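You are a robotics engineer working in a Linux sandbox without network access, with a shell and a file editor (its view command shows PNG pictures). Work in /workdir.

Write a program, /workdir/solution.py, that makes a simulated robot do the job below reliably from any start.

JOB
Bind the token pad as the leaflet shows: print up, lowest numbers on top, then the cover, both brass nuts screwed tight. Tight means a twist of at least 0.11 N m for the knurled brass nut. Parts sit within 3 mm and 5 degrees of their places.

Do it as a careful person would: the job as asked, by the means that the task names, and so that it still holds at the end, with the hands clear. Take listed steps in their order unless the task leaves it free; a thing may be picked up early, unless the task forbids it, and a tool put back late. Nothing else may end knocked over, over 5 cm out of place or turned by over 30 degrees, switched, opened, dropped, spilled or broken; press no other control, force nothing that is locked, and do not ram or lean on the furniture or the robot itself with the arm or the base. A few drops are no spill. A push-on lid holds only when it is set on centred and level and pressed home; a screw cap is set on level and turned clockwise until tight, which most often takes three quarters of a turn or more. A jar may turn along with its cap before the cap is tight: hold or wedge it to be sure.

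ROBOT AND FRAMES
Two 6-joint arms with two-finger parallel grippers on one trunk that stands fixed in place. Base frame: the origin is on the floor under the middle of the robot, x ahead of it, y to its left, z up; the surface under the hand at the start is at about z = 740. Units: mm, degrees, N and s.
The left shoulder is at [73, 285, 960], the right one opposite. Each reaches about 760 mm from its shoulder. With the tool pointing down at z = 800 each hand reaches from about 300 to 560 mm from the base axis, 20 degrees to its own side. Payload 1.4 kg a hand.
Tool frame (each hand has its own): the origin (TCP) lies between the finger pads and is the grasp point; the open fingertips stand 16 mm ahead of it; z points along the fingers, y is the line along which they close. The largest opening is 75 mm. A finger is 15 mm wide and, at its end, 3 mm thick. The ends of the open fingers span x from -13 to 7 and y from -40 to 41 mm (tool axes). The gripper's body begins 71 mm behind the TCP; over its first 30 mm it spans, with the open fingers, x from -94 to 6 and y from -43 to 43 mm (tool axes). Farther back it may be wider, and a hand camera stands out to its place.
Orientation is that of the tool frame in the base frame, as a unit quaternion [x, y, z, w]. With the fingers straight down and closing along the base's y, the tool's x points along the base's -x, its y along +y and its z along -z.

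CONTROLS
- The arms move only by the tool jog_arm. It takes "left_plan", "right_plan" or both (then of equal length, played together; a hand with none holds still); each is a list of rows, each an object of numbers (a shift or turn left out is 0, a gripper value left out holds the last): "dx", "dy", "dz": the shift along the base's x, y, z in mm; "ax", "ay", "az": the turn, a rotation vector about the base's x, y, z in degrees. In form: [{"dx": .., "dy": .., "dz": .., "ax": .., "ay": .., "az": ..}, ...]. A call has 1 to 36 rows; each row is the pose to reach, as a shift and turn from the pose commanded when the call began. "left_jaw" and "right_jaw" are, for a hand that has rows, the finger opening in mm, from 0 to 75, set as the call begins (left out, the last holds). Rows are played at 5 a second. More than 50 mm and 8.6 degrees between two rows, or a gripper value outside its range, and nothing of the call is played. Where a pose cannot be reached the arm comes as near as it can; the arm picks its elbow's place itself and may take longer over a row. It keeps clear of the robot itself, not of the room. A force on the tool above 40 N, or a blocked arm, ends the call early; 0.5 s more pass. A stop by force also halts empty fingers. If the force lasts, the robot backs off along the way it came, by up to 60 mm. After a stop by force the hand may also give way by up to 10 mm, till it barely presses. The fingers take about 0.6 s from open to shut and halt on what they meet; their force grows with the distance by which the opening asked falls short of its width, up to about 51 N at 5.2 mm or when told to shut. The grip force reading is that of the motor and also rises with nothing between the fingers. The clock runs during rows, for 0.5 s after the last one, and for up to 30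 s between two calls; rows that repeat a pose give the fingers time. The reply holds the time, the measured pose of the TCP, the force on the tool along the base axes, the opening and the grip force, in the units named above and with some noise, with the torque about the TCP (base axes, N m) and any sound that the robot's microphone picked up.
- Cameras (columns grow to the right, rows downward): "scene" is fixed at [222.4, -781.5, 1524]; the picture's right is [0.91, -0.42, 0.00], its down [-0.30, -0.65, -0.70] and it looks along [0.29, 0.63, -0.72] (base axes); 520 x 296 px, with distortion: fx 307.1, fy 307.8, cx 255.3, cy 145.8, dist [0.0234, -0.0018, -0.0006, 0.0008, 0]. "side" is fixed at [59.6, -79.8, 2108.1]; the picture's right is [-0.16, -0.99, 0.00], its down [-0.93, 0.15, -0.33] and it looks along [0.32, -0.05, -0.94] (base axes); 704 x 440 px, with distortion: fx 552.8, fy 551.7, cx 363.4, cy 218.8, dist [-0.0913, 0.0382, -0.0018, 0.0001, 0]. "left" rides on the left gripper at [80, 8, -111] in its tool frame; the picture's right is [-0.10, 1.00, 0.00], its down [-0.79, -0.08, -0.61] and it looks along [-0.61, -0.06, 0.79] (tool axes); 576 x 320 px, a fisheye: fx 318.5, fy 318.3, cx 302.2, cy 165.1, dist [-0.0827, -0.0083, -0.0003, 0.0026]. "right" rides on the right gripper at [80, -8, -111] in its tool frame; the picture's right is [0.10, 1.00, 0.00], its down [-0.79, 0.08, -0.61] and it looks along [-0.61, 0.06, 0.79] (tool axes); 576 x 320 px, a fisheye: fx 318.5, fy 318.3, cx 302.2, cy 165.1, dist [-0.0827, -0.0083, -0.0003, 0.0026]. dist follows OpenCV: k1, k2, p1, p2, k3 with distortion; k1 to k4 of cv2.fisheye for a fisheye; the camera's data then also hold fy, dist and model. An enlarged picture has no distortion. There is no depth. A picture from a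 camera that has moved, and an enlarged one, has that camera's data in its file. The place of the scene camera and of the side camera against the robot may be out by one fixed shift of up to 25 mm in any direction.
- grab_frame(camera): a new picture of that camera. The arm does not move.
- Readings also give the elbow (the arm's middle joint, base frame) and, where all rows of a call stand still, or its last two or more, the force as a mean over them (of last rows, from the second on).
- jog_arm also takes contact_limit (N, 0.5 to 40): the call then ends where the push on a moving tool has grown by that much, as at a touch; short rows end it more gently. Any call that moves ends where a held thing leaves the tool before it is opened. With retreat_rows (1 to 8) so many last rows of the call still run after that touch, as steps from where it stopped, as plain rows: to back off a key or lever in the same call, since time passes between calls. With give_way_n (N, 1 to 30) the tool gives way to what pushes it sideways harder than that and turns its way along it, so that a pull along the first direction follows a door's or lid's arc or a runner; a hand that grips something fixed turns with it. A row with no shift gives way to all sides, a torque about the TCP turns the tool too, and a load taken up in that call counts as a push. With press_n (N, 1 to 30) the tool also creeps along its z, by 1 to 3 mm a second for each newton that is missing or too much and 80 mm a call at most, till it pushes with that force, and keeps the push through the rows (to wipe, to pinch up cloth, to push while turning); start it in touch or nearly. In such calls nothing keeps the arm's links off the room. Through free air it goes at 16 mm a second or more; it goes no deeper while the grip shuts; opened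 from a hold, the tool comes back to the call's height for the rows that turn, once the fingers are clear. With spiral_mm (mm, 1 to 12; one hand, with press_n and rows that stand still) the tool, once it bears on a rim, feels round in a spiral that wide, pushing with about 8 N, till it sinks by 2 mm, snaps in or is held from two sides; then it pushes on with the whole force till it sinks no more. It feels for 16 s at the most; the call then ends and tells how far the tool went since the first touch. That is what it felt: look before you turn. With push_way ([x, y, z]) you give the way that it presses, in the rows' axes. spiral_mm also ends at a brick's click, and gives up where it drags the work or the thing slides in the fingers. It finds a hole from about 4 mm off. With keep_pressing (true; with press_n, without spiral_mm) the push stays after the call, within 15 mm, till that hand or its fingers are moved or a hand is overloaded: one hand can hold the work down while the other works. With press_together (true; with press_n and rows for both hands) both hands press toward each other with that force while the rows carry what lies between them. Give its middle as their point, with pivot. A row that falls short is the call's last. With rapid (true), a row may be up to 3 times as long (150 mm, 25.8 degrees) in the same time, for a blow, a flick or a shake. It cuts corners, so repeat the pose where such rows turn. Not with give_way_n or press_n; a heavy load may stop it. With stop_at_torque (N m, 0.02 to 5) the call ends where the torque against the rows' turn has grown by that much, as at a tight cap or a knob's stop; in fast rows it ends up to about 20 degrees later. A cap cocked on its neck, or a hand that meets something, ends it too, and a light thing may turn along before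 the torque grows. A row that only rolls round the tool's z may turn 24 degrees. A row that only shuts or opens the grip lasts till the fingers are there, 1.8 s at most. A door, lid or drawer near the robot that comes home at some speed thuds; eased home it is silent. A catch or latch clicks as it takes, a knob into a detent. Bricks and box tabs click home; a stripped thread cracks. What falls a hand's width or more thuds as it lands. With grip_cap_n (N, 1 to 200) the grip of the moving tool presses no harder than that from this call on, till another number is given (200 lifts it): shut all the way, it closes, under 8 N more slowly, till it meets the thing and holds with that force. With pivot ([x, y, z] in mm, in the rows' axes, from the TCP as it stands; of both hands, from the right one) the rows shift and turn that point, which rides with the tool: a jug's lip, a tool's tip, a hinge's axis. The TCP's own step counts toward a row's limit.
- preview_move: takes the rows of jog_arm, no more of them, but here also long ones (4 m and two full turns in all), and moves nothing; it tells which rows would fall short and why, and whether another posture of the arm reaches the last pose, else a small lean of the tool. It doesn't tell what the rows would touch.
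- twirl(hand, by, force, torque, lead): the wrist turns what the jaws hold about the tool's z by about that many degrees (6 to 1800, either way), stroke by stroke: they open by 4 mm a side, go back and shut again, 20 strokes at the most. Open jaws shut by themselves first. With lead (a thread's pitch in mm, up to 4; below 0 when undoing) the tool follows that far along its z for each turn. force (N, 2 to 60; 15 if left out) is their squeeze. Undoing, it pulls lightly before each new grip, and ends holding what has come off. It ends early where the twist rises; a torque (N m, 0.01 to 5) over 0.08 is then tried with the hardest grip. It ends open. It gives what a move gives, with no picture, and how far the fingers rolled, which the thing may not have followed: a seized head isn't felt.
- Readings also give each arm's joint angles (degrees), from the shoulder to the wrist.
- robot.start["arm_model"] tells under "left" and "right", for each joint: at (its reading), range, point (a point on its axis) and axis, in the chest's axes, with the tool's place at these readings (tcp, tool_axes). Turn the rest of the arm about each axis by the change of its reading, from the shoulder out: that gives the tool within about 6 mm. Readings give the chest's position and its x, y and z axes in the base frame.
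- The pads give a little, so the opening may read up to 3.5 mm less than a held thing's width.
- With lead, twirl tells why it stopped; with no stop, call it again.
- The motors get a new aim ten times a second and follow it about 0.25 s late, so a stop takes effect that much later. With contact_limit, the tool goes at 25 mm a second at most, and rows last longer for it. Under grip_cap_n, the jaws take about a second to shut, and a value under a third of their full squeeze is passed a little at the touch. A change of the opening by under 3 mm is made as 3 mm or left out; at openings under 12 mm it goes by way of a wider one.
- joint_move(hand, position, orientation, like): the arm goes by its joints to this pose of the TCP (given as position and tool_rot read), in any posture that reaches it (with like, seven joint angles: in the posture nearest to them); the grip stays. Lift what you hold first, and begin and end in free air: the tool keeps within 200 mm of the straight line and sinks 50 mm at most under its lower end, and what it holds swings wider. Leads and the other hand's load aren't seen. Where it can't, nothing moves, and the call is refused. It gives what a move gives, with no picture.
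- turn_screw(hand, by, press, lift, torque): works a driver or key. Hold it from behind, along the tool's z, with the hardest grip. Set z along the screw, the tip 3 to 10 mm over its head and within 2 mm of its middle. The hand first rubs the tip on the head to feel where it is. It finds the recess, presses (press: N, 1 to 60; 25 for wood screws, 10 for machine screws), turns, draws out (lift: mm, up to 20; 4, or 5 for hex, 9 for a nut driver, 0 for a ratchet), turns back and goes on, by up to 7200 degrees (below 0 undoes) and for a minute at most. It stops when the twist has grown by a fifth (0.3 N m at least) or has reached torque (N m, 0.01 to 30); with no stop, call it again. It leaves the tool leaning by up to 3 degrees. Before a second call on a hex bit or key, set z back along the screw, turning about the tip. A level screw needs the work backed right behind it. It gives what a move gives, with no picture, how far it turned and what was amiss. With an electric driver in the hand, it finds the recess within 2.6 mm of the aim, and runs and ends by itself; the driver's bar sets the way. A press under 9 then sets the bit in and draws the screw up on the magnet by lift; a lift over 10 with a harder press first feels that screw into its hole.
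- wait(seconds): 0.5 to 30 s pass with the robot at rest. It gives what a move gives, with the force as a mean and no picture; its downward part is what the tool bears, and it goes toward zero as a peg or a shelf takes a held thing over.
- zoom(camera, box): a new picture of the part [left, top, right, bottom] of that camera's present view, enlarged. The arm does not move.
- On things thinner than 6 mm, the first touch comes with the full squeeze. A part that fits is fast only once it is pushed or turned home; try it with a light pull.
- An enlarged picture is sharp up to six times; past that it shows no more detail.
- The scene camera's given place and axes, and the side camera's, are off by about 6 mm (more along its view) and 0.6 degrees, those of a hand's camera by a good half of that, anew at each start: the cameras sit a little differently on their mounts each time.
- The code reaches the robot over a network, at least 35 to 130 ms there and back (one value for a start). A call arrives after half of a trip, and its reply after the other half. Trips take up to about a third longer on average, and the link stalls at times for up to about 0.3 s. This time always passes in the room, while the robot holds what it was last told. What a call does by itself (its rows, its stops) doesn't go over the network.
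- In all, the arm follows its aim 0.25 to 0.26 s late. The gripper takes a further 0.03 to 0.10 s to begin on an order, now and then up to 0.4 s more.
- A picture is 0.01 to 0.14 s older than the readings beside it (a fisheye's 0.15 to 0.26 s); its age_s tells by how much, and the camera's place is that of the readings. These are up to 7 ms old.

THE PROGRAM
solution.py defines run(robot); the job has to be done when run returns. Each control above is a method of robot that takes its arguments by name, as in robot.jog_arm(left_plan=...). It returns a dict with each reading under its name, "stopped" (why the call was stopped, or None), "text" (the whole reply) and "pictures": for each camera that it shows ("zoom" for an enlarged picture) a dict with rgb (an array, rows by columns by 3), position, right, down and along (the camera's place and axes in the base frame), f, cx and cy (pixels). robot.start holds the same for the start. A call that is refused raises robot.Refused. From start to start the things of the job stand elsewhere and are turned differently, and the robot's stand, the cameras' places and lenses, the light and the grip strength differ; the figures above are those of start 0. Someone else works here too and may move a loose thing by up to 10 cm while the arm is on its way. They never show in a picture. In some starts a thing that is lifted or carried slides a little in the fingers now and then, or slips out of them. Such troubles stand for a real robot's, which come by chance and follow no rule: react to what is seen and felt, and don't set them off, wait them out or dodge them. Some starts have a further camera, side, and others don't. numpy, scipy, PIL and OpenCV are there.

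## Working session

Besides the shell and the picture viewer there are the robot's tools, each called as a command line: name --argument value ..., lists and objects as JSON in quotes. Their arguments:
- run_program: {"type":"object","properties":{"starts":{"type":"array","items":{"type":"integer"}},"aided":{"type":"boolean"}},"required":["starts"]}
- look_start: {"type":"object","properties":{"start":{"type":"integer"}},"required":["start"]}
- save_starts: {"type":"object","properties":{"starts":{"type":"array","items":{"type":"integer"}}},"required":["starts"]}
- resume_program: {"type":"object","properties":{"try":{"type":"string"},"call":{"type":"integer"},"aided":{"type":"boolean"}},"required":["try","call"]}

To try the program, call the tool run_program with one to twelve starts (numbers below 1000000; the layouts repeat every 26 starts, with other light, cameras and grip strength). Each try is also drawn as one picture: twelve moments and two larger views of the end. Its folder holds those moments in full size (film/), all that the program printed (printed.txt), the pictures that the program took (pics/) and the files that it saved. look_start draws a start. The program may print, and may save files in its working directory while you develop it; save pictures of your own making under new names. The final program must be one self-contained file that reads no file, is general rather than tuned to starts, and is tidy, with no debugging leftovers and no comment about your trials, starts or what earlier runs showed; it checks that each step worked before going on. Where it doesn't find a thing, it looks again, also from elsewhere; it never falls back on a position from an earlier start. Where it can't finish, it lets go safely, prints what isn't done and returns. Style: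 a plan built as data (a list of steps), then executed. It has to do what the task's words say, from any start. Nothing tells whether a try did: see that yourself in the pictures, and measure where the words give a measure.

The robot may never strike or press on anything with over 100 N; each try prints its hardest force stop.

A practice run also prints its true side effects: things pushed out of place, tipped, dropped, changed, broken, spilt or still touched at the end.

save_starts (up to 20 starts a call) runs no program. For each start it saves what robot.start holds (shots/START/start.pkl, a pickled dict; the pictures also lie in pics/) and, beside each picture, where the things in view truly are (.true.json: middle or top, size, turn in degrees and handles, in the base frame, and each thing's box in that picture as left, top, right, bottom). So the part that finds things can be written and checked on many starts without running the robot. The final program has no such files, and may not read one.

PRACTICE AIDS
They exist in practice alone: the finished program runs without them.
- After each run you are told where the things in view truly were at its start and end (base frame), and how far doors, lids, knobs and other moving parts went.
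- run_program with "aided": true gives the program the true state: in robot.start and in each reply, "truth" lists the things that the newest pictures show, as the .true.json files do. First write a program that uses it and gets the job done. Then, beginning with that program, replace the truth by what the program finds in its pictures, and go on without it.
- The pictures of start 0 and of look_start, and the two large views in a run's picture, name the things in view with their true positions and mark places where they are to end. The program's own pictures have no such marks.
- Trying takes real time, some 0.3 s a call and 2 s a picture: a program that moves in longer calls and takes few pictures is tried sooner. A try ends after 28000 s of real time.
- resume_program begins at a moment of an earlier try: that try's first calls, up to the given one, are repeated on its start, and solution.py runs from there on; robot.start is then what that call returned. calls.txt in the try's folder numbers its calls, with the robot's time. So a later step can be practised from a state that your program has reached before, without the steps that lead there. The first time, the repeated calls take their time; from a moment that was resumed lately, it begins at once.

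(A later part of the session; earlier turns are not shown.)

```bash
cd /workdir && cat src/d_robot.py
```

```text
# ------------------------------------------------------------- calibration

class Trouble(Exception):
    """A step didn't go as planned."""


class Calibration:
    """Kalman filter over the errors of both arms' readings and the places of the slabs that they see."""

    # joint offsets, the sag of four joints, shift and tilt of the arm's foot, turn of the camera
    USUAL = [0.0, 0.4, 0.2, 0.0, 0.0, 0.0] + [0.35, 0.3, 0.6, -0.6] + [0, 0, 1] + [0.0, -0.9] + [0.0, 0.0, 0.0]
    SPREAD = [0.6, 0.7, 0.7, 3.0, 1.8, 3.0] + [0.4, 0.6, 0.4, 0.5] + [2, 2, 2] + [0.5, 0.4] + [0.3, 0.4, 0.3]
    NOISE = np.array([1.0, 1.0, 0.6, 0.2, 0.2, 0.25])

    def __init__(self):
        size = len(self.SPREAD)
        self.slots = {hand: size * i + np.arange(size) for i, hand in enumerate(HANDS)}
        self.slots.update({name: 2 * size + 3 * i + np.arange(3) for i, name in enumerate(THICKNESS)})
        self.covariance = np.diag(np.square(self.SPREAD * 2 + [0.0] * 3 * len(THICKNESS)))
        self.state = np.array(self.USUAL * 2 + [0.0] * 3 * len(THICKNESS))
        self.placed = set()

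    def observe(self, arm, view, name, fit, level):
        """Takes in a slab seen lying level with its top at that height; one that has moved starts anew."""
        in_tool = inverse(arm.truly(view.posture)) @ fit.frame
        noise = 4 * fit.covariance + np.diag(self.NOISE ** 2)
        own, place = self.slots[arm.hand], self.slots[name]
        used = np.concatenate([own, place])

        def misfit(values):
            seen = arm.truly(view.posture, values[:-3]) @ in_tool
            return difference(seen, flat_pose(*values[-3:-1], level, values[-1]))

        for anew in ([False, True] if name in self.placed else [True]):
            state, covariance = self.state.copy(), self.covariance.copy()
            if anew:
                state[place] = *fit.frame[:2, 3], yaw_of(fit.frame)
                covariance[place] = covariance[:, place] = 0
                covariance[place, place] = 300.0 ** 2
            estimate, slopes = state, np.zeros((6, len(state)))
            for _ in range(3):
                error = misfit(estimate[used])
                slopes[:, used] = np.transpose([misfit(estimate[used] + step) - error
                                                for step in 0.01 * np.eye(len(used))]) / 0.01
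                error = error + slopes @ (state - estimate)
                weight = np.linalg.inv(slopes @ covariance @ slopes.T + noise)
                gain = covariance @ slopes.T @ weight
                estimate = state - gain @ error
            debug('cal', arm.hand, name, anew, error, round(error @ weight @ error, 1))
            if error @ weight @ error < 22:
                self.state, self.covariance = estimate, covariance - gain @ slopes @ covariance
                self.covariance = (self.covariance + self.covariance.T) / 2
                self.placed.add(name)
                return


# -------------------------------------------------------------------- arms

OPEN = 75.0
SAFE = TABLE + POST_TOP + 17
STAND_FRONT = 152.0
ZEROED_AT = np.array([370.0, 0.0, 900.0])   # from the floor under an arm's foot: where its position reads true
ELBOW_SHARE = 8.5       # the most of that zeroing that falls on the elbow: a stretched arm gets only a part
FINGERTIP = np.array([5.5, 1.65, 14.2])
CAMERA_HULL = np.array([(x, y, z) for x, z in ((98, -108), (68, -92), (0, -150), (90, -140)) for y in (-28, 28)], float)


def approach(start, end, count):
    """Rows that wait at one pose, go evenly to the other and wait there."""
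    return [between(start, end, i / count) for i in range(count + 1)] + [end]


class Link:
    """The robot and its latest readings."""

    def __init__(self, robot):
        self.robot, self.readings, self.still = robot, robot.start, False

    def call(self, control, **arguments):
        try:
            reply = getattr(self.robot, control)(**arguments)
        except self.robot.Refused as refusal:
            raise Trouble(f"{control} was refused: {refusal}") from None
        if "left_position" in reply:
            self.readings, self.still = reply, False
        return reply


class Arm:
    """One arm with its camera. Poses are true ones, as far as the calibration knows them."""

    def __init__(self, link, hand, calibration):
        start = link.robot.start
        self.link, self.hand, self.calibration = link, hand, calibration
        self.side = 1 if hand == "left" else -1
        self.kinematics = Kinematics(start["arm_model"][hand], np.array(start["chest position"]))
        self.zeroed = self.kinematics.solve(pointing(self.kinematics.base * [1, 1, 0] + ZEROED_AT, 0))
        self.lens = View(start["pictures"][hand])
        self.lens.pose = inverse(self.read_pose()) @ self.lens.pose
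        self.mount_shift, self.cast, self.pushed = np.zeros(3), None, 0.0
        self.carry(None)

    def carry(self, name, held=None):
        """Notes what the hand holds, and its frame in the tool's."""
        self.part, self.held = name, held
        self.floor = TABLE + 34 if name == "board" else SAFE
        self.load = np.zeros((0, 3)) if name is None else apply(held, body_of(name))

    def has_hold(self):
        expected = 2 * NUT_RADIUS if self.part == "nut" else WIDTH
        return -5 < self.reading("width") - expected < 9 and self.reading("grip_force") > 4

    def reading(self, name):
        return np.array(self.link.readings[f"{self.hand}_{name}"], float)

    def read_pose(self):
        return pose(self.reading("position"), Rotation.from_quat(self.reading("tool_rot")).as_matrix())

    def posture(self):
        return self.kinematics.solve(self.read_pose())

    def errors(self):
        return self.calibration.state[self.calibration.slots[self.hand]]

    @staticmethod
    def bends(posture, errors):
        bends = errors[:6] + np.sin(np.radians(posture)) * np.pad(errors[6:10], 1)
        bends[..., 1:4] = np.cumsum(bends[..., 1:4], -1)
        return bends

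    def bent(self, posture, errors):
        return self.kinematics.forward(posture + self.bends(posture, errors)) @ pose(rot=from_rotvec(errors[15:]))

    def foot(self, errors):
        """The tilt and shift of the whole arm that make up for its joints' errors at one place."""
        tilt = pose(self.kinematics.base, from_rotvec([*errors[13:15], 0])) @ pose(-self.kinematics.base)
        miss = self.kinematics.forward(self.zeroed) - tilt @ self.bent(self.zeroed, errors)
        return shifted(tilt, errors[10:13] + miss[:3, 3])

    def granted(self, posture, motion):
        """As much of a motion of the foot as the arm gets in this posture."""
        share = ELBOW_SHARE / np.maximum(self.kinematics.elbow_need(posture, motion), ELBOW_SHARE)
        return np.eye(4) + share[..., None, None] * (motion - np.eye(4))

    def truly(self, posture, errors=None):
        """Where the tool is while the motors read this posture."""
        errors = self.errors() if errors is None else errors
        return self.granted(posture, self.foot(errors)) @ self.bent(posture, errors)

    def posture_for(self, frames, rounds=6):
        """What the motors read while the tool is at these poses."""
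        errors = self.errors()
        frames = frames @ pose(rot=from_rotvec(-errors[15:]))
        part = whole = inverse(self.foot(errors))
        for _ in range(rounds):
            true = self.kinematics.solve(part @ frames)
            posture = true - self.bends(true - self.bends(true, errors), errors)
            part, before = self.granted(posture, whole), part
            if np.allclose(part, before, atol=0.05):
                break
        return posture

    def as_read(self, frame):
        """The pose that the readings give while the tool is at this one."""
        posture = self.posture_for(frame)
        return shifted(self.kinematics.forward(posture), frame[:3, 3] - self.truly(posture)[:3, 3])

    def margin(self, frames):
        """How well the arm keeps from its limits at these poses, and the camera from the robot's stand.
        Where the arm gets only a part of its zeroing, it counts as near a limit."""
        camera, posture = apply(frames, CAMERA_HULL), self.posture_for(frames, 3)
        room = (camera[..., 0] - STAND_FRONT + 0.6 * np.maximum(camera[..., 2] - 820, 0)).min(-1)
        spare = ELBOW_SHARE - self.kinematics.elbow_need(posture, self.foot(self.errors()))
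        return np.min([self.kinematics.margin(posture), room / 2, np.maximum(14 + 4 * spare, 6)], 0)

    def tool(self):
        return self.truly(self.posture())

    def eye(self):
        return apply(self.tool(), self.lens.pose[:3, 3] + self.mount_shift)

    def azimuth(self, point):
        offset = np.asarray(point)[:2] - self.kinematics.base[:2]
        return np.degrees(np.arctan2(offset[1], offset[0]))

    def radial(self, azimuth, radius, height, pitch):
        """A tool pose in the arm's own plane; azimuths count toward the other arm."""
        yaw = -self.side * azimuth
        return pointing((self.kinematics.base + radius * heading(yaw)) * [1, 1, 0] + height * UP, yaw, pitch)

    def raised(self, frames, extra=0.0):
        """The poses, lifted till the hand and its load are above all that stands on the table."""
        points = np.vstack([*gripper_hulls(OPEN), CAMERA_HULL, self.load])
        lowest = apply(frames, points)[..., 2].min(-1)
        return shifted(frames, np.maximum(self.floor + extra - lowest, 0)[..., None] * UP)

    # ---- motion

    def play(self, frames, jaw=None, **options):
        """Goes through the poses, a row each; what the tool trails its command by is made up for."""
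        path = [self.tool()]
        for frame in frames:
            last, step = path[-1], difference(frame, path[-1])
            count = int(max(np.linalg.norm(step[:3]) / 46, np.linalg.norm(step[3:]) / 8)) + 1
            path += [between(last, frame, (i + 1) / count) for i in range(count)]
        if jaw is not None:
            options[f"{self.hand}_jaw"] = float(jaw)
        for first in range(1, len(path), 36):
            start = self.as_read(self.tool())
            rows = [dict(zip(("dx", "dy", "dz", "ax", "ay", "az"), difference(self.as_read(frame), start).round(3).tolist()))
                    for frame in path[first:first + 36]]
            reply = self.link.call("jog_arm", **{f"{self.hand}_plan": rows}, **options)
            if "out of reach" in reply["text"]:
                debug('SHORT', [l for l in reply["text"].splitlines() if "out of reach" in l])
            if self.part and not self.has_hold():
                raise Trouble(f"the {self.part} slipped from the {self.hand} hand")
            if reply["stopped"]:
                debug('STOPPED', reply["stopped"])
                self.pushed = 0.0
                return reply["stopped"]
        return None

    def straight(self, target, step=15.0, **options):
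        start = self.tool()
        change = difference(target, start)
        count = int(min(np.ceil(max(np.linalg.norm(change[:3]) / step, np.linalg.norm(change[3:]) / 5, 1)), 34))
        return self.play([between(start, target, (i + 1) / count) for i in range(count)] + [target], **options)

    def reach(self, target, step, tolerance):
        """Goes straight to a pose, and adds what the joints' friction has swallowed."""
        for _ in range(3):
            self.straight(target, step)
            if distance(self.tool(), target) < tolerance:
                return

    def push(self, depth):
        """Keeps the command that far below the tool, which then bears down with about 0.9 N a millimetre."""
        if abs(depth - self.pushed) > 1:
            shift, self.pushed = (self.pushed - depth) * UP, depth
            self.straight(shifted(self.tool(), shift), 4)

    def jaws(self, opening, **options):
        """Sets the fingers and waits for them; gives the opening that they reached."""
        self.play([self.tool()] * 6, opening, **options)
        return float(self.reading("width"))

    def backed_off(self, target, lift):
        """A pose from which every joint comes to the target from its usual side, taking up its play."""
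        return self.truly(self.posture_for(shifted(target, lift * UP)) + [2.0, 0, 0, 0, 1.8, 1.8])

    def rise(self):
        target = self.raised(self.tool(), 4)
        if target[2, 3] > self.tool()[2, 3] + 8:
            if self.margin(target) < -3:
                target = shifted(target, -15 * heading(self.azimuth(target[:3, 3])))
            self.straight(target)

    def travel(self, target):
        """Goes by the joints to a pose, above all that stands on the table."""
        if self.margin(target) < -2:
            raise Trouble(f"the {self.hand} hand can't reach that far")
        near = self.backed_off(target, 18 if self.margin(shifted(target, 18 * UP)) > 2 else 0)
        for _ in range(4):
            self.rise()
            start, end = self.posture(), self.posture_for(near)
            path = np.array([self.truly(start + share * (end - start)) for share in np.linspace(0, 1, 161)])
            path = self.raised(path, -4)
            rows = np.cumsum([0] + [max(np.linalg.norm(step[:3]) / 40, np.linalg.norm(step[3:]) / 7)
                                    for step in map(difference, path[1:], path)])
            shares = np.linspace(0, 1, int(1.3 * rows[-1]) + 3)[1:]
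            eased = shares - 0.3 * np.sin(2 * np.pi * shares) / (2 * np.pi)
            frames = [*path[np.searchsorted(rows, eased * rows[-1]).clip(0, 160)], *approach(near, target, 4)]
            stopped = self.play(frames)
            miss = difference(self.tool(), target)
            if not stopped and np.linalg.norm(miss[:3]) < 12 and np.linalg.norm(miss[3:]) < 3 and miss[2] > -5:
                return
            debug('travel miss', miss)
        raise Trouble(f"the {self.hand} hand doesn't get to where it should")

    def settle(self, target, points, tolerance, tries=10):
        """Comes down to a pose again and again, till these points of the tool frame are near enough.
        The joints stick and slip, so each time they start well back and arrive from the same side."""
        swing = True
        for attempt in range(tries):
            tool = self.tool()
            aim = target if swing else shifted(tool, 0.7 * (apply(target, points) - apply(tool, points)).mean(0))
            above, aside = shifted(aim, 26 * UP), self.backed_off(aim, 26)
            frames = [between(tool, above, 0.4), between(tool, above, 0.8), above]
            if swing:
                frames += [aside, *approach(aside, shifted(aim, 8 * UP), 3), above]
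            self.play(frames + approach(above, aim, 7))
            miss = apply(self.tool(), points) - apply(target, points)
            debug('settle', swing, miss.ravel())
            allowed = tolerance * (1 + attempt / tries)
            if np.linalg.norm(miss[:, :2], axis=1).max() < allowed and abs(miss[:, 2].mean()) < 1.0 + allowed:
                return
            overshot = -miss.mean(0) @ heading(self.posture()[0] + 90)
            turned = difference(self.tool(), target)[3:]
            swing = overshot > 0.7 * allowed or abs(turned[2]) > 0.7 * allowed or np.linalg.norm(turned) > 0.9

    # ---- the camera

    def hold_still(self):
        for _ in range(4):
            if self.link.still:
                return
            before = self.read_pose()
            self.link.call("wait", seconds=0.5)
            self.link.still = distance(before, self.read_pose()) < 0.6

    def look(self, points=None, at_load=False):
        """An enlarged picture of these points, or else a wide one."""
        self.hold_still()
        tool, middle, half = self.tool(), np.zeros(2), 0.95
        if points is not None:
            local = apply(inverse(tool @ shifted(self.lens.pose, self.mount_shift)), points)
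            flat = np.clip(local[:, :2] / np.maximum(local[:, 2:], 20), -1.3, 1.3)
            middle = (flat.min(0) + flat.max(0)) / 2
            middle[1] = np.clip(middle[1], -0.52, 0.5)
            half = np.clip(abs(flat - middle).max() + 0.03, 0.1, half)
        ends = self.lens.project(apply(self.lens.pose, [[*(middle + [side * half, 0]), 1] for side in (-1, 1)]))
        height, width = self.lens.rgb.shape[:2]
        left = int(np.clip(ends[0, 0], 0, width - 50))
        right = int(np.clip(ends[1, 0], left + 48, width - 1))
        row = int(np.clip(ends[:, 1].mean(), 11, height - 12))
        view = View(self.link.call("zoom", camera=self.hand, box=[left, row - 10, right, row + 10])["pictures"]["zoom"])
        view.posture, view.in_tool = self.posture(), inverse(self.read_pose()) @ view.pose
        hulls = gripper_hulls(float(self.reading("width"))) + ([self.load] if len(self.load) and not at_load else [])
        self.cast = read_colours(self.place(view), self.cast, [apply(tool, hull) for hull in hulls]).cast
        debug_view(self, view, hulls)
        return view

    def place(self, view):
        """Gives a view its pose by the present calibration."""
        view.pose = self.truly(view.posture) @ shifted(view.in_tool, self.mount_shift)
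        return view

    def sight_fingertips(self):
        """How far the camera sits from its given place, by where the open fingertips show; None if unclear."""
        tips = np.array([(FINGERTIP + [0, self.reading("width") / 2, 0]) * [1, side, 1] for side in (-1, 1)])
        tool = self.tool()
        view = self.look(apply(tool, tips * [1, 1.7, 1]))
        pixels = [fingertip(view, tool @ pose(tip)) for tip in tips]
        if any(pixel is None for pixel in pixels):
            return None
        rays = np.array([view.ray(pixel) for pixel in pixels]) @ tool[:3, :3]
        across = np.eye(3) - rays[:, :, None] * rays[:, None]
        eye, misfit = np.linalg.lstsq(np.vstack(across), (across @ tips[:, :, None]).ravel(), rcond=None)[:2]
        debug('tips', self.hand, eye - view.in_tool[:3, 3], misfit)
        return eye - view.in_tool[:3, 3] if misfit[0] < 0.6 else None

    def calibrate_camera(self):
        shifts = []
        for azimuth, radius in itertools.product((25, 40, 10, 32), (330, 380, 290)):
            self.travel(self.radial(azimuth, radius, 900, 0))
            shift = self.sight_fingertips()
            if shift is None:
                continue
            agreeing = [other for other in shifts if np.linalg.norm(other - shift) < 0.8]
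            shifts.append(shift)
            self.mount_shift = np.mean(agreeing + [shift], 0) if agreeing else np.median(shifts, 0)
            if agreeing:
                return
        if not shifts:
            raise Trouble(f"the {self.hand} camera doesn't make out its fingertips")
```

```bash
cd /workdir && cat src/f_plan.py src/i_nuts.py
```

```text
# --------------------------------------------------------- choosing a grasp

Move = collections.namedtuple("Move", "arm grip ends")
LIFT = 76.0
SPOTS = np.array([flat_pose(x, y, TABLE, yaw) for x in range(280, 541, 30) for y in range(-360, 361, 30)
                  for yaw in range(0, 360, 20)])
SLIDES = np.array([length * heading(yaw) for length in (25, 45, 70, 100) for yaw in range(0, 360, 20)])
POSTS = np.vstack([HOLES + rise * UP for rise in np.arange(5, POST_TOP, 5)])


def grasp_pose(offset, yaw, pitch, depth, lean=0):
    """The tool in a part's frame, with the fingertips that far along its x and that deep beside it."""
    tool = pose(rot=turn((1, 0, 0), lean)) @ pointing((0, 0, 0), yaw, pitch)
    lowest = apply(tool, [(7, 0, 16), (-8, 0, 16)])[:, 2].min()
    contact = apply(tool, (7 * np.clip(pitch / 45, -1, 1), 0, 16))
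    return shifted(tool, [offset - contact[0], -contact[1], -depth - lowest])


def grasps(name, height, exact):
    """The ways to take a part with its top at that height, and how awkward each is.
    Exact ones hold it squarely and leave the camera a steep view, as the posts call for."""
    if name == "nut":
        ways = itertools.product([0], range(0, 360, 20), [0], [0] if exact else (0, 15, 28, 38, 45), [(0, 7.5)])
    else:
        if name in WADS:
            leans = [(0, 8.0), (-4, 6.0), (4, 6.0)]
        elif TABLE + 10 < height < TABLE + 25:
            leans = [(0, 5.0), (-4, 6.5), (4, 6.5), (-8, 8.0), (8, 8.0)]
        else:
            leans = [(0, 3.5)]
        if exact:
            ways = itertools.product((-20, 0, 20), (0, 180), [0], (-8, 0, 8, 16), leans[:1])
        else:
            ways = itertools.product(range(-60, 61, 20), (0, 180), (0, -14, 14, -27, 27), (-10, 0, 10, 20, 30, 38, 45), leans)
    grips, awkward = zip(*[(grasp_pose(offset, yaw + skew, pitch, depth, lean),
                            0.3 * abs(offset) + 0.6 * abs(pitch) + 2.5 * abs(skew) + 15 * abs(lean))
                           for offset, yaw, skew, pitch, (lean, depth) in ways])
    return np.array(grips), np.array(awkward)


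def touches(name):
    """The ways to set the shut fingertips on a part's top, and how awkward each is."""
    spots = [(0, 0, 0)] if name == "nut" else itertools.product((-55, -20, 20, 55), (-14, 0, 14), [0])
    tools, awkward = [], []
    for spot, yaw, (pitch, roll) in itertools.product(spots, range(0, 360, 20), ((0, 0), (25, 0), (40, 0), (55, 90), (55, -90))):
        if name == "nut" or np.linalg.norm(HOLES - spot, axis=1).min() > 15:
            tool = pointing(spot, yaw, pitch) @ pose(-16 * UP, turn(UP, roll))
            tools.append(shifted(tool, -apply(tool, list(itertools.product((7, -8), (-3, 3), [16])))[:, 2].min() * UP))
            awkward.append(0.8 * pitch + 0.2 * abs(spot[0]) + 0.8 * abs(spot[1]))
    return np.array(tools), np.array(awkward)


def efforts(arms, frames, grips, lift=LIFT):
    """By arm, frame and grip: how near to its limits the arm works there; infinite where it can't."""
    tools = frames[:, None] @ grips
    margins = np.array([np.minimum(arm.margin(tools), arm.margin(shifted(tools, lift * UP)) + 4) for arm in arms])
    return np.where(margins > 4, 2.5 * np.maximum(20 - margins, 0), np.inf)


def grasp_costs(bench, name, frames):
    """How awkward it is to take a part that lies at each of these frames."""
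    grips, awkward = grasps(name, frames[0, 2, 3], False)
    easiest = np.argsort(awkward)[:400]
    return (awkward[easiest] + efforts(bench.arms, frames, grips[easiest])).min((0, 2))


def clearance(tool, obstacles, opening=OPEN):
    """How far the hand keeps from these points."""
    points = apply(inverse(tool), obstacles)
    return outside([*gripper_hulls(opening), CAMERA_HULL], points[np.linalg.norm(points, axis=1) < 230]).min(initial=99)


def room_at(points, obstacles):
    """How far each point is from the nearest obstacle, seen from above."""
    return np.minimum(cKDTree(obstacles[:, :2]).query(points[..., :2])[0], 200)


def free_spots(bench, name, frame):
    """Places on the table where there is room to lay the part down."""
    spots = shifted(SPOTS, height_of(name) * UP)
    middles = apply(spots, [(x, 0, 0) for x in ([0] if name == "nut" else (-55, -28, 0, 28, 55))])
    bumps = [apply(bump, top_points(*REST[:2])) for bump in bench.bumps]
    room = room_at(middles, np.vstack([bench.obstacles(name, frame), *bumps])).min(1)
    keep = room > 52
    if name != "board":
        keep &= np.linalg.norm(spots[:, None, :2, 3] - bench.heads()[:, :2], axis=2).min(1) > 110
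    return spots[keep], 0.3 * np.maximum(80 - room[keep], 0)


def best_move(bench, name, frame, ends, costs, exact):
    """The handiest way to carry a part to one of these frames; None if there is none.
    The costs are those of the frames, for both arms or for each."""
    grips, awkward = grasps(name, frame[2, 3], exact)
    obstacles = bench.obstacles(name, frame)
    start = awkward + efforts(bench.arms, frame[None], grips)
    least = start.min((0, 1))
    if tilt_of(frame) > 5:
        least[apply(frame @ grips, [(0, -40, 16), (0, 40, 16)])[..., 2].min(1) < TABLE - 1] = np.inf
    usable = (i for i in np.argsort(least) if np.isfinite(least[i]) and clearance(frame @ grips[i], obstacles) > 2.5
              and (name != "board" or clearance(grips[i], POSTS) > 2.5))
    usable = list(itertools.islice(usable, 40))
    if not usable or not len(ends):
        return None
    total = start[..., usable] + efforts(bench.arms, ends, grips[usable]) + costs[..., None]
    for index in np.argsort(total, axis=None)[:600]:
        hand, end, way = np.unravel_index(index, total.shape)
        grip = grips[usable[way]]
        if np.isfinite(total[hand, end, way]) and (exact or clearance(ends[end] @ grip, obstacles) > 5):
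            debug('move', name, exact, HANDS[hand], round(total[hand, end, way]), 'grip', grip[:3, 3], round(yaw_of(grip) + 180), round(180 - tilt_of(grip)), 'to', ends[end][:3, 3], round(yaw_of(ends[end])))
            return Move(bench.arms[hand], grip, ends[np.argsort(total[hand, :, way])])
    return None


def best_slide(bench, name, frame, costs_at):
    """The handiest way to drag a part to frames for which that function gives low costs; None if there is none."""
    obstacles, ends = bench.obstacles(name, frame), shifted(np.tile(frame, (len(SLIDES), 1, 1)), SLIDES)
    ends[:, 2, 3] = frame[2, 3] if name in bench.stack else TABLE + height_of(name)
    face = apply(frame, nut_points() if name == "nut" else top_points(LENGTH, WIDTH))
    room = room_at(face + np.linspace(0, 1, 8)[:, None, None, None] * SLIDES[:, None], obstacles).min(-1)
    lengths = np.linalg.norm(SLIDES, axis=1)
    costs = np.minimum(costs_at(ends), 500 + np.linalg.norm(ends[:, :2, 3] - [330, 0], axis=1)) + 0.3 * lengths
    costs += 6 * np.maximum(26 - room[-1], 0) + 25 * np.maximum(np.minimum(room[0], 12) - room.min(0), 0)
    grips, awkward = touches(name)
    total = awkward + efforts(bench.arms, frame[None], grips) + efforts(bench.arms, ends, grips) + costs[:, None]
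    for index in np.argsort(total, axis=None)[:600]:
        hand, end, way = np.unravel_index(index, total.shape)
        clear = all(clearance(place @ grips[way], obstacles, 0) > 3 for place in (frame, ends[end]))
        if np.isfinite(total[hand, end, way]) and clear and (name not in bench.stack or clearance(grips[way], POSTS, 0) > 12):
            debug('slide', name, HANDS[hand], round(total[hand, end, way]), 'grip', grips[way][:3, 3], round(180 - tilt_of(grips[way])), 'by', SLIDES[end], room[[0, -1], end])
            return Move(bench.arms[hand], grips[way], ends[[end]])
    return None


def next_move(bench, name, frame, goals, goal_costs):
    """The move that takes a part to one of its goals, or else to a spot from where one move will;
    and whether it is the last."""
    move = best_move(bench, name, frame, goals, goal_costs, True)
    if move:
        return move, True
    spots, costs = free_spots(bench, name, frame)
    grips, awkward = grasps(name, TABLE, True)
    arrival = (efforts(bench.arms, goals, grips) + goal_costs[..., None]).min(1, keepdims=True)
    if not np.isfinite(arrival).any():
        raise Trouble(f"no hand can take the {name} to the pad")
    onward = (awkward + efforts(bench.arms, spots, grips) + arrival).min((0, 2))
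    onward = np.minimum(onward, 300 + np.linalg.norm(spots[:, :2, 3] - [330, 0], axis=1))
    return best_move(bench, name, frame, spots, costs + onward + 0.05 * distance(spots, frame), False), False


def turning_costs(arms, heads):
    """By arm and post: how awkward it is to turn a nut there."""
    costs = []
    for arm in arms:
        frames = np.array([flat_pose(*head, arm.azimuth(head)) for head in heads])
        grips = np.array([pointing(14 * UP, yaw) for yaw in (-60, 0, 60)])
        costs.append(efforts([arm], frames, grips, 42)[0].max(1))
    return np.array(costs)


def site_costs(bench, sites):
    """How awkward it is to build the pad at each of these frames."""
    sites = shifted(sites, (TABLE - sites[:, 2:3, 3]) * UP)
    grips, awkward = grasps("blue", TABLE, True)
    costs = (awkward + efforts(bench.arms, shifted(sites, 14 * UP), grips, 90)).min((0, 2))
    return costs + sum(turning_costs(bench.arms, apply(sites, [hole + POST_TOP * UP])[:, 0]).min(0) for hole in HOLES)


# ------------------------------------------------------------------- nuts

THREAD_START = TABLE + POST_TOP - 2.2 + NUT_HEIGHT
PITCH = 1.0
STROKE = 180.0
HOLD_DOWN = 26.0        # the press that keeps the pad from turning along with a tight nut
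FLEX = 0.14             # how much lower the tool reads for each newton of that press


def rolled(frame, centre, degrees):
    """The pose, turned clockwise about the upright through that point."""
    return pose(centre, turn(UP, -degrees)) @ pose(-centre) @ frame


def roll_range(arm, centre):
    """The headings between which the hand can turn clockwise about a nut there."""
    ends = []
    for way in (1, -1):
        yaws = arm.azimuth(centre) + way * np.arange(0, 112, 4)
        tools = np.array([[pointing(centre + rise * UP, yaw) for yaw in yaws] for rise in (4, 24)])
        ends.append(yaws[max(np.cumprod(arm.margin(tools).min(0) > 4).sum() - 1, 0)])
    return ends


def hand_heading(arm, centre):
    middle = arm.azimuth(centre)
    return middle + wrap(yaw_of(arm.tool()) + 180 - middle)


def nut_top(bench, post):
    """The height of a nut's top, by the turns that it has made."""
    return max(THREAD_START - PITCH * bench.turns[post], bench.pad(NUT_HEIGHT)[2, 3])


def nuts_on_posts(bench):
    """Looks the pad over; gives the tops of the nuts on its posts, by post, and notes the loose ones."""
    cover = bench.locate("cover", bench.pad())
    arm = min(bench.arms, key=lambda arm: distance(arm.tool(), cover))
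    bench.nuts, found = [nut for nut in bench.nuts if nut[2, 3] < cover[2, 3]], {}
    for guess in search_pad(arm.look(apply(cover, slab_corners(16, (0, 18)))), cover):
        nut = sight_nut(arm, guess)
        if nut is None:
            continue
        sight = nut[:3, 3] - arm.eye()
        for post, hole in enumerate(apply(cover, HOLES)):
            top = arm.eye() + sight * ((hole - arm.eye())[:2] @ sight[:2]) / (sight[:2] @ sight[:2])
            debug('on post', post, top - hole)
            if np.linalg.norm((top - hole)[:2]) < 4 and 6 < top[2] - hole[2] < 24:
                found[post] = top
                break
        else:
            bench.note("nut", levelled(nut, bench.pad(NUT_HEIGHT)[2, 3]))
    return found


def set_nut(bench, arm, post):
    """Sets the held nut on the post's end; gives its middle. Once there it may have caught the thread,
    so the hand keeps hold of it but doesn't lift it again."""
    for _ in range(4):
        head = bench.heads()[post]
        tool = pointing(head, arm.azimuth(head) + 60)
        over = shifted(tool, head + (NUT_HEIGHT + 18) * UP - (tool @ arm.held)[:3, 3])
        bench.go(arm, vantage(arm, over, head[None]))
        if inspect(arm) is None or overhang(arm) + NUT_HEIGHT < 1.5:
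            raise Trouble("the nut doesn't sit well in the fingers")
        seen = sight_head(arm, head)
        if seen is not None and np.linalg.norm(seen - head) < 8:
            break
        if bench.measure(arm, "cover", bench.pad()) is None:
            bench.locate("cover", bench.pad())
    else:
        raise Trouble("the post can't be made out")
    for _ in range(3):
        arm.settle(shifted(tool, seen + (NUT_HEIGHT + 4) * UP - (tool @ arm.held)[:3, 3]), arm.held[None, :3, 3], 0.5)
        slid = inspect(arm)
        if slid is not None and slid < 1.2:
            break
    goal = shifted(arm.tool(), -12 * UP)
    arm.straight(goal, 1.2)
    debug('RESULT nut', seen + NUT_HEIGHT * UP - (arm.tool() @ arm.held)[:3, 3], arm.reading('wrist_force'))
    arm.pushed, bench.turns[post] = max(arm.tool()[2, 3] - goal[2, 3], 0), 0.0
    centre = np.array([*(arm.tool() @ arm.held)[:2, 3], THREAD_START])
    arm.carry(None)
    return centre


def turn_back(arm, centre):
    """Lets the nut go, lifts the fingers off it and turns back for the next stroke."""
    arm.push(0)
    now = hand_heading(arm, centre)
    span = min(STROKE, 90 * ((roll_range(arm, centre)[0] + 6 - now) // 90))
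    above = pointing(centre + 24 * UP, now)
    turning = [rolled(above, centre, -angle) for angle in np.linspace(0, span, int(abs(span) / 7.7) + 2)]
    arm.play([arm.tool()] * 2 + approach(arm.tool(), above, 2) + turning + turning[-1:], 44)


def grip_nut(arm, centre):
    """Takes the nut on a post by its upper half, from above; gives its middle."""
    nut = sight_nut(arm, pose(centre))
    if nut is None or distance(nut, pose(centre)) > 14:
        raise Trouble("the nut isn't on its post")
    middle = np.array([*nut[:2, 3], centre[2]])
    target = pointing(middle + 11.5 * UP, hand_heading(arm, centre))
    arm.reach(target, 4, 2.0)
    width = arm.jaws(0, grip_cap_n=HARD_GRIP)
    debug('regrip', middle - centre, difference(arm.tool(), target)[:3], width)
    if not -5 < width - 2 * NUT_RADIUS < 3:
        raise Trouble("the fingers have missed the nut")
    return middle


def roll(bench, arm, post, centre, degrees, **options):
    """Turns the gripped nut clockwise; gives its middle, and whether the turn was cut short."""
    tool, before = arm.tool(), hand_heading(arm, centre)
    angles = np.linspace(0, degrees, max(int(degrees / 7.7) + 2, 4))[1:]
    stopped = arm.play([rolled(tool, centre, angle) for angle in angles], **options)
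    turned = before - hand_heading(arm, centre)
    bench.turns[post] += turned / 360
    drift = (arm.tool() - rolled(tool, centre, turned))[:2, 3]
    return np.array([*centre[:2] + drift, nut_top(bench, post)]), stopped


def twist(arm, count):
    """The torque that the hand turns clockwise with, as a mean of so many readings."""
    moments = [arm.reading("moment")[2]]
    for _ in range(count - 1):
        arm.link.call("wait", seconds=0.5)
        moments.append(arm.reading("moment")[2])
    return np.mean(moments)


def hold_down(arm):
    for _ in range(4):
        missing = HOLD_DOWN - arm.reading("wrist_force")[2]
        if missing > 4:
            arm.push(min(arm.pushed + min(missing, 16), 70))


def tighten(bench, arm, post, centre, room, idle):
    """Turns on in small steps, holding the pad down through the nut; gives its middle and whether it is
    tight, which is when the torque exceeds that of the freely running nut by enough."""
    torque = 0.0
    for _ in range(int(room // 10)):
        hold_down(arm)
        centre, before = roll(bench, arm, post, centre, 10)[0], torque
        gap = arm.tool()[2, 3] + FLEX * arm.reading("wrist_force")[2] - 16 - bench.pad()[2, 3]
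        torque = twist(arm, 1) - idle
        torque = twist(arm, 6) - idle if torque > 0.05 else torque
        debug('tighten', round(bench.turns[post], 2), 'torque', round(torque, 3), 'gap', round(gap, 1), arm.reading('width'), arm.reading('wrist_force'), arm.tool()[:3, 3], round(arm.pushed))
        if gap < 1.5:
            break   # fingertips that rub on the cover would falsify the torque
        if torque > 0.16 or min(torque, before) > 0.13:
            return centre, True
    return centre, False


def run_down(bench, arm, post, centre):
    """Turns the gripped nut stroke by stroke till it is tight."""
    idle, free_turns = [0.08], (THREAD_START - bench.pad(NUT_HEIGHT)[2, 3]) / PITCH - 0.6
    for _ in range(24):
        last = max(roll_range(arm, centre)[1], arm.azimuth(centre) - STROKE / 2 - 6)
        span = min(hand_heading(arm, centre) - last, 360 * (free_turns - bench.turns[post]))
        if span > 15:
            arm.push(11)
            centre, stopped = roll(bench, arm, post, centre, span, stop_at_torque=0.14)
            debug('stroke', round(span), round(bench.turns[post], 2), centre, arm.tool()[2, 3].round(1), arm.reading('width'), arm.reading('wrist_force'), arm.reading('moment'))
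            idle += [] if stopped else [twist(arm, 2)]
        room = hand_heading(arm, centre) - last
        if room > 30:
            centre, tight = tighten(bench, arm, post, centre, room, np.median(idle))
            if tight:
                return
        turn_back(arm, centre)
        centre = grip_nut(arm, centre)
    raise Trouble("the nut turns and turns without getting tight")


def screw(bench, post):
    """Screws a nut tight on that post."""
    bring_pad_near(bench)
    top = nuts_on_posts(bench).get(post)
    costs = turning_costs(bench.arms, bench.heads()[[post]])
    if top is None:
        hint = min(bench.nuts, key=lambda nut: distance(nut, bench.pad()), default=None)
        goals = np.array([flat_pose(*bench.heads()[post] + NUT_HEIGHT * UP, yaw) for yaw in range(0, 360, 20)])
        arm = fetch(bench, "nut", bench.locate("nut", hint), goals, costs)
        centre = set_nut(bench, arm, post)
    else:
        arm, centre = bench.arms[costs.argmin()], np.array([*top[:2], nut_top(bench, post)])
        bench.go(arm, pointing(centre + 30 * UP, min(roll_range(arm, centre)[0], arm.azimuth(centre) + STROKE / 2)))
        centre = grip_nut(arm, centre)
    run_down(bench, arm, post, centre)
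    let_go(bench)
    top = nuts_on_posts(bench).get(post)
    if top is None or top[2] > bench.slabs["cover"][2, 3] + NUT_HEIGHT + 4:
        raise Trouble("the nut isn't down on the cover")
```

```bash
cd /workdir && ls; ls tries 2>/dev/null | tail -15; sed -n 1,60p src/c_vision.py; cat dev/harness.py | head -80
```

```text
dev
mk.sh
pics
rs.sh
runs
shots
solution.py
src
start0


# ------------------------------------------------------------------- parts

TABLE = 740.0
LENGTH, WIDTH = 150.0, 54.0
HOLES = np.array([[-52.0, 17.0, 0.0], [52.0, 17.0, 0.0]])
HOLE_RADIUS, POST_RADIUS, POST_TOP = 3.67, 3.0, 55.0
NUT_RADIUS, NUT_HEIGHT, NUT_BORE = 11.0, 11.0, 3.2
NUT_PROFILE = ((10.2, 0), (10.85, 0.7), (10.85, 10.3), (10.2, 11))
POST_PROFILE = ((1.9, 0), (3.15, 2), (3.15, 7))
HALF_TURN = flat_pose(0, 0, 0, 180)
THICKNESS = {"board": 3.7, "blue": 10.0, "green": 10.0, "yellow": 10.0, "pink": 10.0, "cover": 3.0}

# hue (middle, half width), least saturation and least value, against the table's grey
COLOURS = {"board": (29, 9, 0.27, 0.30), "blue": (213, 16, 0.20, 0.45), "green": (126, 24, 0.14, 0.45),
           "yellow": (48, 9, 0.35, 0.45), "pink": (334, 16, 0.20, 0.45), "cover": (2, 11, 0.38, 0.30),
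           "brass": (42, 12, 0.42, 0.12)}


def slab_corners(border=0.0, heights=(0.0,)):
    return np.array(list(itertools.product((-LENGTH / 2 - border, LENGTH / 2 + border),
                                           (-WIDTH / 2 - border, WIDTH / 2 + border), heights)))


def nut_points(border=0.0):
    return np.vstack([(NUT_RADIUS + border) * ring(24) - drop * UP for drop in (0, NUT_HEIGHT)])


def height_of(name):
    return NUT_HEIGHT if name == "nut" else THICKNESS[name]


def body_of(name):
    """The corner points of a part, in its own frame."""
    return nut_points() if name == "nut" else slab_corners(0, (0, -THICKNESS[name]))


def gripper_hulls(width):
    """Corner points, in the tool frame, of both fingers and of the gripper's body."""
    hulls = []
    for side in (-1, 1):
        inner = side * width / 2
        hulls.append([(x, inner + side * y, z) for x, y, z in (
            (8, 0, 17), (-10, 0, 17), (8, 5, 17), (-10, 5, 17), (8, 14, -20), (-45, 0, -20),
            (8, 0, -71), (-96, 0, -62), (8, 34, -62), (-96, 34, -62))])
    hulls.append([(x, y, z) for x in (-96, 8) for y in (-60, 60) for z in (-64, -100)])
    return [np.array(hull, float) for hull in hulls]


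def silhouette(view, points):
    """The mask of a convex body with these corner points."""
    mask = np.zeros(view.rgb.shape[:2], np.uint8)
    pixels = view.project(points)
    pixels = pixels[(abs(pixels) < 1.5e4).all(1)]
    if len(pixels):
        cv2.fillConvexPoly(mask, cv2.convexHull(pixels.round().astype(np.int32)), 1)
    return mask > 0




# ======== development harness ========
import pickle as _pickle, time as _time, traceback as _tb
class _Log:
    def __init__(s, robot):
        s._r = robot; s.start = robot.start; s.Refused = robot.Refused; s.log = [('start', {}, s._strip(robot.start))]; s.n = 0
    def _strip(s, r):
        o = {k: v for k, v in r.items() if k != 'pictures'}
        o['pictures'] = {c: {k: v for k, v in p.items() if k != 'rgb'} for c, p in r.get('pictures', {}).items()}
        return o
    def __getattr__(s, name):
        f = getattr(s._r, name)
        def g(**kw):
            s.n += 1
            try:
                r = f(**kw)
            except s.Refused as e:
                s.log.append((name, kw, {'refused': str(e)})); print('REFUSED', s.n, name, e); raise
            s.log.append((name, kw, s._strip(r)))
            for c, p in r.get('pictures', {}).items():
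                p['call'] = s.n
            return r
        return g
_run = run
def run(robot):
    L = _Log(robot); globals()['LOG'] = L
    t = _time.time()
    try:
        _run(L)
    except Exception:
        print(_tb.format_exc())
    finally:
        _pickle.dump(L.log, open('log.pkl', 'wb'))
        print('real', round(_time.time() - t), 'calls', L.n)
_dbg = open('dbg.txt', 'w')
_print = print
def print(*a, **k):
    _print(*a, **k, file=_dbg); _dbg.flush()
    if a and str(a[0]).startswith(('Traceback', 'Trouble', 'real', 'Not done', 'Done')): _print(*a, **k)
np.set_printoptions(suppress=True, precision=2, linewidth=190)
def debug(*a):
    print(LOG.n, *a)
def debug_view(arm, view, hulls):
    LOG.log[-1][2]['view'] = dict(pose=view.pose.copy(), tool=arm.tool(), width=float(arm.reading('width')), cast=view.cast, hand=arm.hand, hulls=hulls)
    view.call = LOG.n
def debug_fit(arm, view, name, fit, *more):
    LOG.log[view.call][2].setdefault('fits', []).append((name, inverse(view.pose) @ fit.frame))
    debug('fit', arm.hand, name, fit.good, fit.support, fit.frame[:3, 3], round(yaw_of(fit.frame), 2), 'tilt', round(tilt_of(fit.frame), 2), np.array(more))
def debug_round(view, frame, targets, score, found, errors):
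    LOG.log[view.call][2].setdefault('marks', []).append(targets)
    LOG.log[view.call][2].setdefault('rounds', []).append(inverse(view.pose) @ frame)
    debug('round', frame[:3, 3], 'tilt', round(tilt_of(frame), 2), 'score', round(float(score), 2), 'found', round(found, 2), 'err', round(float(np.median(abs(errors))) if len(errors) else 9, 3))
def checkpoint(b, tag):
    b.link.call('wait', seconds=0.5)
    state = dict(call=LOG.n + BASE, bench={k: v for k, v in vars(b).items() if k not in ('link', 'arms', 'calibration')}, cal=vars(b.calibration),
                 arms=[{k: v for k, v in vars(a).items() if k not in ('link', 'calibration', 'kinematics', 'lens')} for a in b.arms],
                 kin=[vars(a.kinematics) for a in b.arms], lens=[{**vars(a.lens), 'rgb': a.lens.rgb.shape} for a in b.arms])
    _pickle.dump(state, open(f'ck_{tag}.pkl', 'wb')); debug('CHECKPOINT', tag, state['call'])
BASE = 0
def restore(robot):
    import base64, zlib
    global BASE
    st = _pickle.loads(zlib.decompress(base64.b64decode(STATE))); BASE = st['call']
    def make(cls, d):
        o = cls.__new__(cls); vars(o).update(d); return o
    b = make(Bench, {'bumps': [], **st['bench']}); b.link = Link(robot); b.calibration = make(Calibration, st['cal'])
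    b.arms = [make(Arm, {**a, 'link': b.link, 'calibration': b.calibration, 'kinematics': make(Kinematics, k), 'lens': make(View, {**l, 'rgb': np.zeros(l['rgb'])})})
              for a, k, l in zip(st['arms'], st['kin'], st['lens'])]
    for a in b.arms: a.zeroed = a.kinematics.solve(pointing(a.kinematics.base * [1, 1, 0] + ZEROED_AT, 0))
    return b
```

```bash
cd /workdir && ls runs | tail -24; for d in runs/047_start* runs/040_start* runs/038_start*; do echo "== $d"; grep -E "RESULT cover|seat cover" $d/dbg.txt | head -4 | cut -c1-110; done
```

```text
041_start47
042_start47
043_start47
044_start47
045_start33
045_start36
045_start41
045_start42
045_start43
045_start47
046_start33
046_start42
046_start43
046_start47
047_start30
047_start32
047_start38
047_start40
047_start45
047_start47
047_start48
047_start49
047_start50
047_start51
== runs/047_start30
350 seat cover [-29.17 -29.14] 0.22106741631509608 False
411 RESULT cover PASS [6.   5.95] [0.4 1.  1.1]
419 seat cover [2.6  0.81] 0.9903455428133727 True
430 seat cover [0.02 0.29] 0.16002550929481515 True
== runs/047_start32
357 seat cover [-29.85 -29.88] 0.15092136920680652 False
421 RESULT cover PASS [6.62 6.6 ] [ 0.1 -0.2  1.3]
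427 seat cover [-0.11  0.06] 0.1522456128259574 True
427 seat cover [-0.11  0.06] 0.1522456128259574 True
== runs/047_start38
305 seat cover [-28.25 -28.67] 0.44232788679133833 False
358 RESULT cover PASS [6.36 5.78] [0.5 0.2 0.7]
366 seat cover [3.15 3.04] 3.243745892639923 True
379 seat cover [4.13 3.34] 3.621857187444734 True
== runs/047_start40
339 seat cover [-29.23 -29.04] 0.36030801173537413 False
395 RESULT cover PASS [4.71 4.76] [-1.   0.8  1.4]
402 seat cover [2.68 2.71] 3.6734276109189055 True
414 seat cover [-1.4  -1.71] 0.401675068021991 True
== runs/047_start45
== runs/047_start47
376 seat cover [-28.69 -29.  ] 0.37765042104743324 False
431 RESULT cover PASS [7.27 7.29] [1.5 0.  0.7]
440 seat cover [0.89 2.48] 0.8747445022281846 True
452 seat cover [0.21 0.13] 0.3733186404897106 True
== runs/047_start48
359 seat cover [-30.02 -29.95] 0.3178626823398391 False
393 RESULT cover PASS [5.18 4.99] [0.4 0.6 0.5]
398 seat cover [3.05 2.91] 3.289572859048666 True
409 seat cover [-0.77 -0.21] 0.36769044817072977 True
== runs/047_start49
359 seat cover [-28.84 -29.01] 0.3168243464008972 False
421 RESULT cover PASS [5.72 4.98] [-0.2  0.5  1.3]
429 seat cover [2.59 2.55] 3.293525256974325 True
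440 seat cover [-0.02 -0.66] 0.4969645669295499 True
== runs/047_start50
313 seat cover [-29.34 -29.08] 0.23954558342151117 False
369 RESULT cover PASS [7.03 7.14] [-0.6  0.2  1.4]
377 seat cover [0.46 0.33] 0.07963213114457421 True
377 seat cover [0.46 0.33] 0.07963213114457421 True
== runs/047_start51
394 seat cover [-29.25 -29.28] 0.4200777727060232 False
447 RESULT cover PASS [5.84 5.92] [-0.1  0.7  0. ]
453 seat cover [ 0.01 -0.4 ] 0.22543266740987236 True
453 seat cover [ 0.01 -0.4 ] 0.22543266740987236 True
== runs/040_start27
363 seat cover [-28.28 -28.67] 0.33055499275195793 False
413 RESULT cover PASS [7.1 7.4] [-1.1 -0.2  0. ]
419 seat cover [0.13 0.09] 0.10636546437561085 True
419 seat cover [0.13 0.09] 0.10636546437561085 True
== runs/040_start29
313 seat cover [-29.39 -29.13] 0.14642791483500342 False
360 RESULT cover PASS [4.65 4.82] [-0.4 -0.7 -0.4]
368 seat cover [2.79 2.7 ] 3.6428935382953216 True
380 seat cover [-6.53 -6.58] 0.9337345345638878 True
== runs/040_start33
380 seat cover [-29.17 -29.14] 0.16843117618958106 False
431 RESULT cover PASS [6.36 6.02] [-0.7  0.8  0.1]
439 seat cover [2.84 2.73] 3.826752025550966 True
451 seat cover [-0.77  0.15] 0.540557314687267 True
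== runs/040_start35
326 seat cover [-29.52 -29.3 ] 0.3229538747139314 False
380 RESULT cover PASS [6.06 6.16] [1.4 0.7 0.6]
388 seat cover [0.09 0.06] 0.014769968394153902 True
388 seat cover [0.09 0.06] 0.014769968394153902 True
== runs/040_start36
304 seat cover [-29.45 -29.81] 0.2436068084890847 False
344 seat cover [-41.42 -41.64] 12.775925566836596 False
361 seat cover [-41.5 -33. ] 6.078083843347139 False
394 RESULT cover PASS [5.67 5.47] [-0.9 -0.6  1.4]
== runs/040_start41
317 seat cover [-29.05 -28.81] 0.2458612376535474 False
344 seat cover [-44.36 -44.63] 0.30880529624032466 False
368 RESULT cover PASS [5.76 5.99] [ 0.2 -0.5  0.6]
376 seat cover [0.99 3.27] 1.264967830727915 True
== runs/040_start42
304 seat cover [-28.76 -28.53] 0.567757140984185 False
357 RESULT cover PASS [6.69 6.37] [-0.1  0.1 -0.1]
365 seat cover [0.38 0.43] 0.12340025626422814 True
365 seat cover [0.38 0.43] 0.12340025626422814 True
== runs/040_start43
335 seat cover [-29.72 -29.9 ] 0.2586604017668865 False
388 RESULT cover PASS [6.46 6.35] [0.8 0.1 1.1]
396 seat cover [0.81 2.72] 1.0937804196354255 True
407 seat cover [-0.14 -0.42] 0.27702644554375216 True
== runs/040_start44
344 seat cover [-30.67 -30.5 ] 0.3112585364586996 False
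399 RESULT cover FAIL [3.2  2.42] [-0.1 -0.4  0.6]
420 RESULT cover PASS [5.57 5.62] [-1.   1.3  0.6]
427 seat cover [0.59 0.44] 0.0857342701324598 True
== runs/040_start45
== runs/040_start46
345 seat cover [-29.65 -29.35] 0.3635144846611104 False
373 seat cover [-44.48 -44.47] 0.06113242595524413 False
399 RESULT cover PASS [3.83 4.12] [-0.7  1.3  1.2]
407 seat cover [0.64 0.77] 0.23211380058749417 True
== runs/040_start47
== runs/038_start0
349 seat cover [-29.6  -29.32] 0.34845487609227627 False
402 RESULT cover PASS [6.85 7.07] [0.1 0.1 1.1]
409 seat cover [ 0.1  -0.08] 0.22600715548414535 True
409 seat cover [ 0.1  -0.08] 0.22600715548414535 True
== runs/038_start11
354 seat cover [-29.92 -29.95] 0.1747822951770596 False
417 RESULT cover PASS [5.97 5.86] [0.2 0.3 0.3]
425 seat cover [3.01 0.77] 1.2602199141862365 True
436 seat cover [1.88 0.76] 0.9635346382814196 True
== runs/038_start13
364 seat cover [-28.87 -28.47] 0.3631138389763828 False
416 RESULT cover FAIL [ 0.03 -0.06] [ 0.2 -1.   4. ]
430 RESULT cover PASS [5.75 5.68] [ 0.2 -0.3  0.7]
437 seat cover [2.75 2.8 ] 3.7190284232072535 True
== runs/038_start2
293 seat cover [-29.06 -28.86] 0.16293147680238498 False
346 RESULT cover PASS [6.06 6.59] [-0.8 -0.8  1.4]
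353 seat cover [0.78 0.86] 0.057533409187790124 True
353 seat cover [0.78 0.86] 0.057533409187790124 True
== runs/038_start5
319 seat cover [-29.47 -29.75] 0.15259431482800906 False
366 RESULT cover PASS [6.32 6.27] [-0.4  0.3  0.3]
373 seat cover [0.19 0.23] 0.22684682366168485 True
373 seat cover [0.19 0.23] 0.22684682366168485 True
== runs/038_start8
295 seat cover [-28.33 -28.29] 0.0225457747639525 False
328 RESULT cover PASS [4.5  4.71] [-0.5  0.4  0.3]
336 seat cover [0.42 0.47] 0.16681493370125053 True
336 seat cover [0.42 0.47] 0.16681493370125053 True
```

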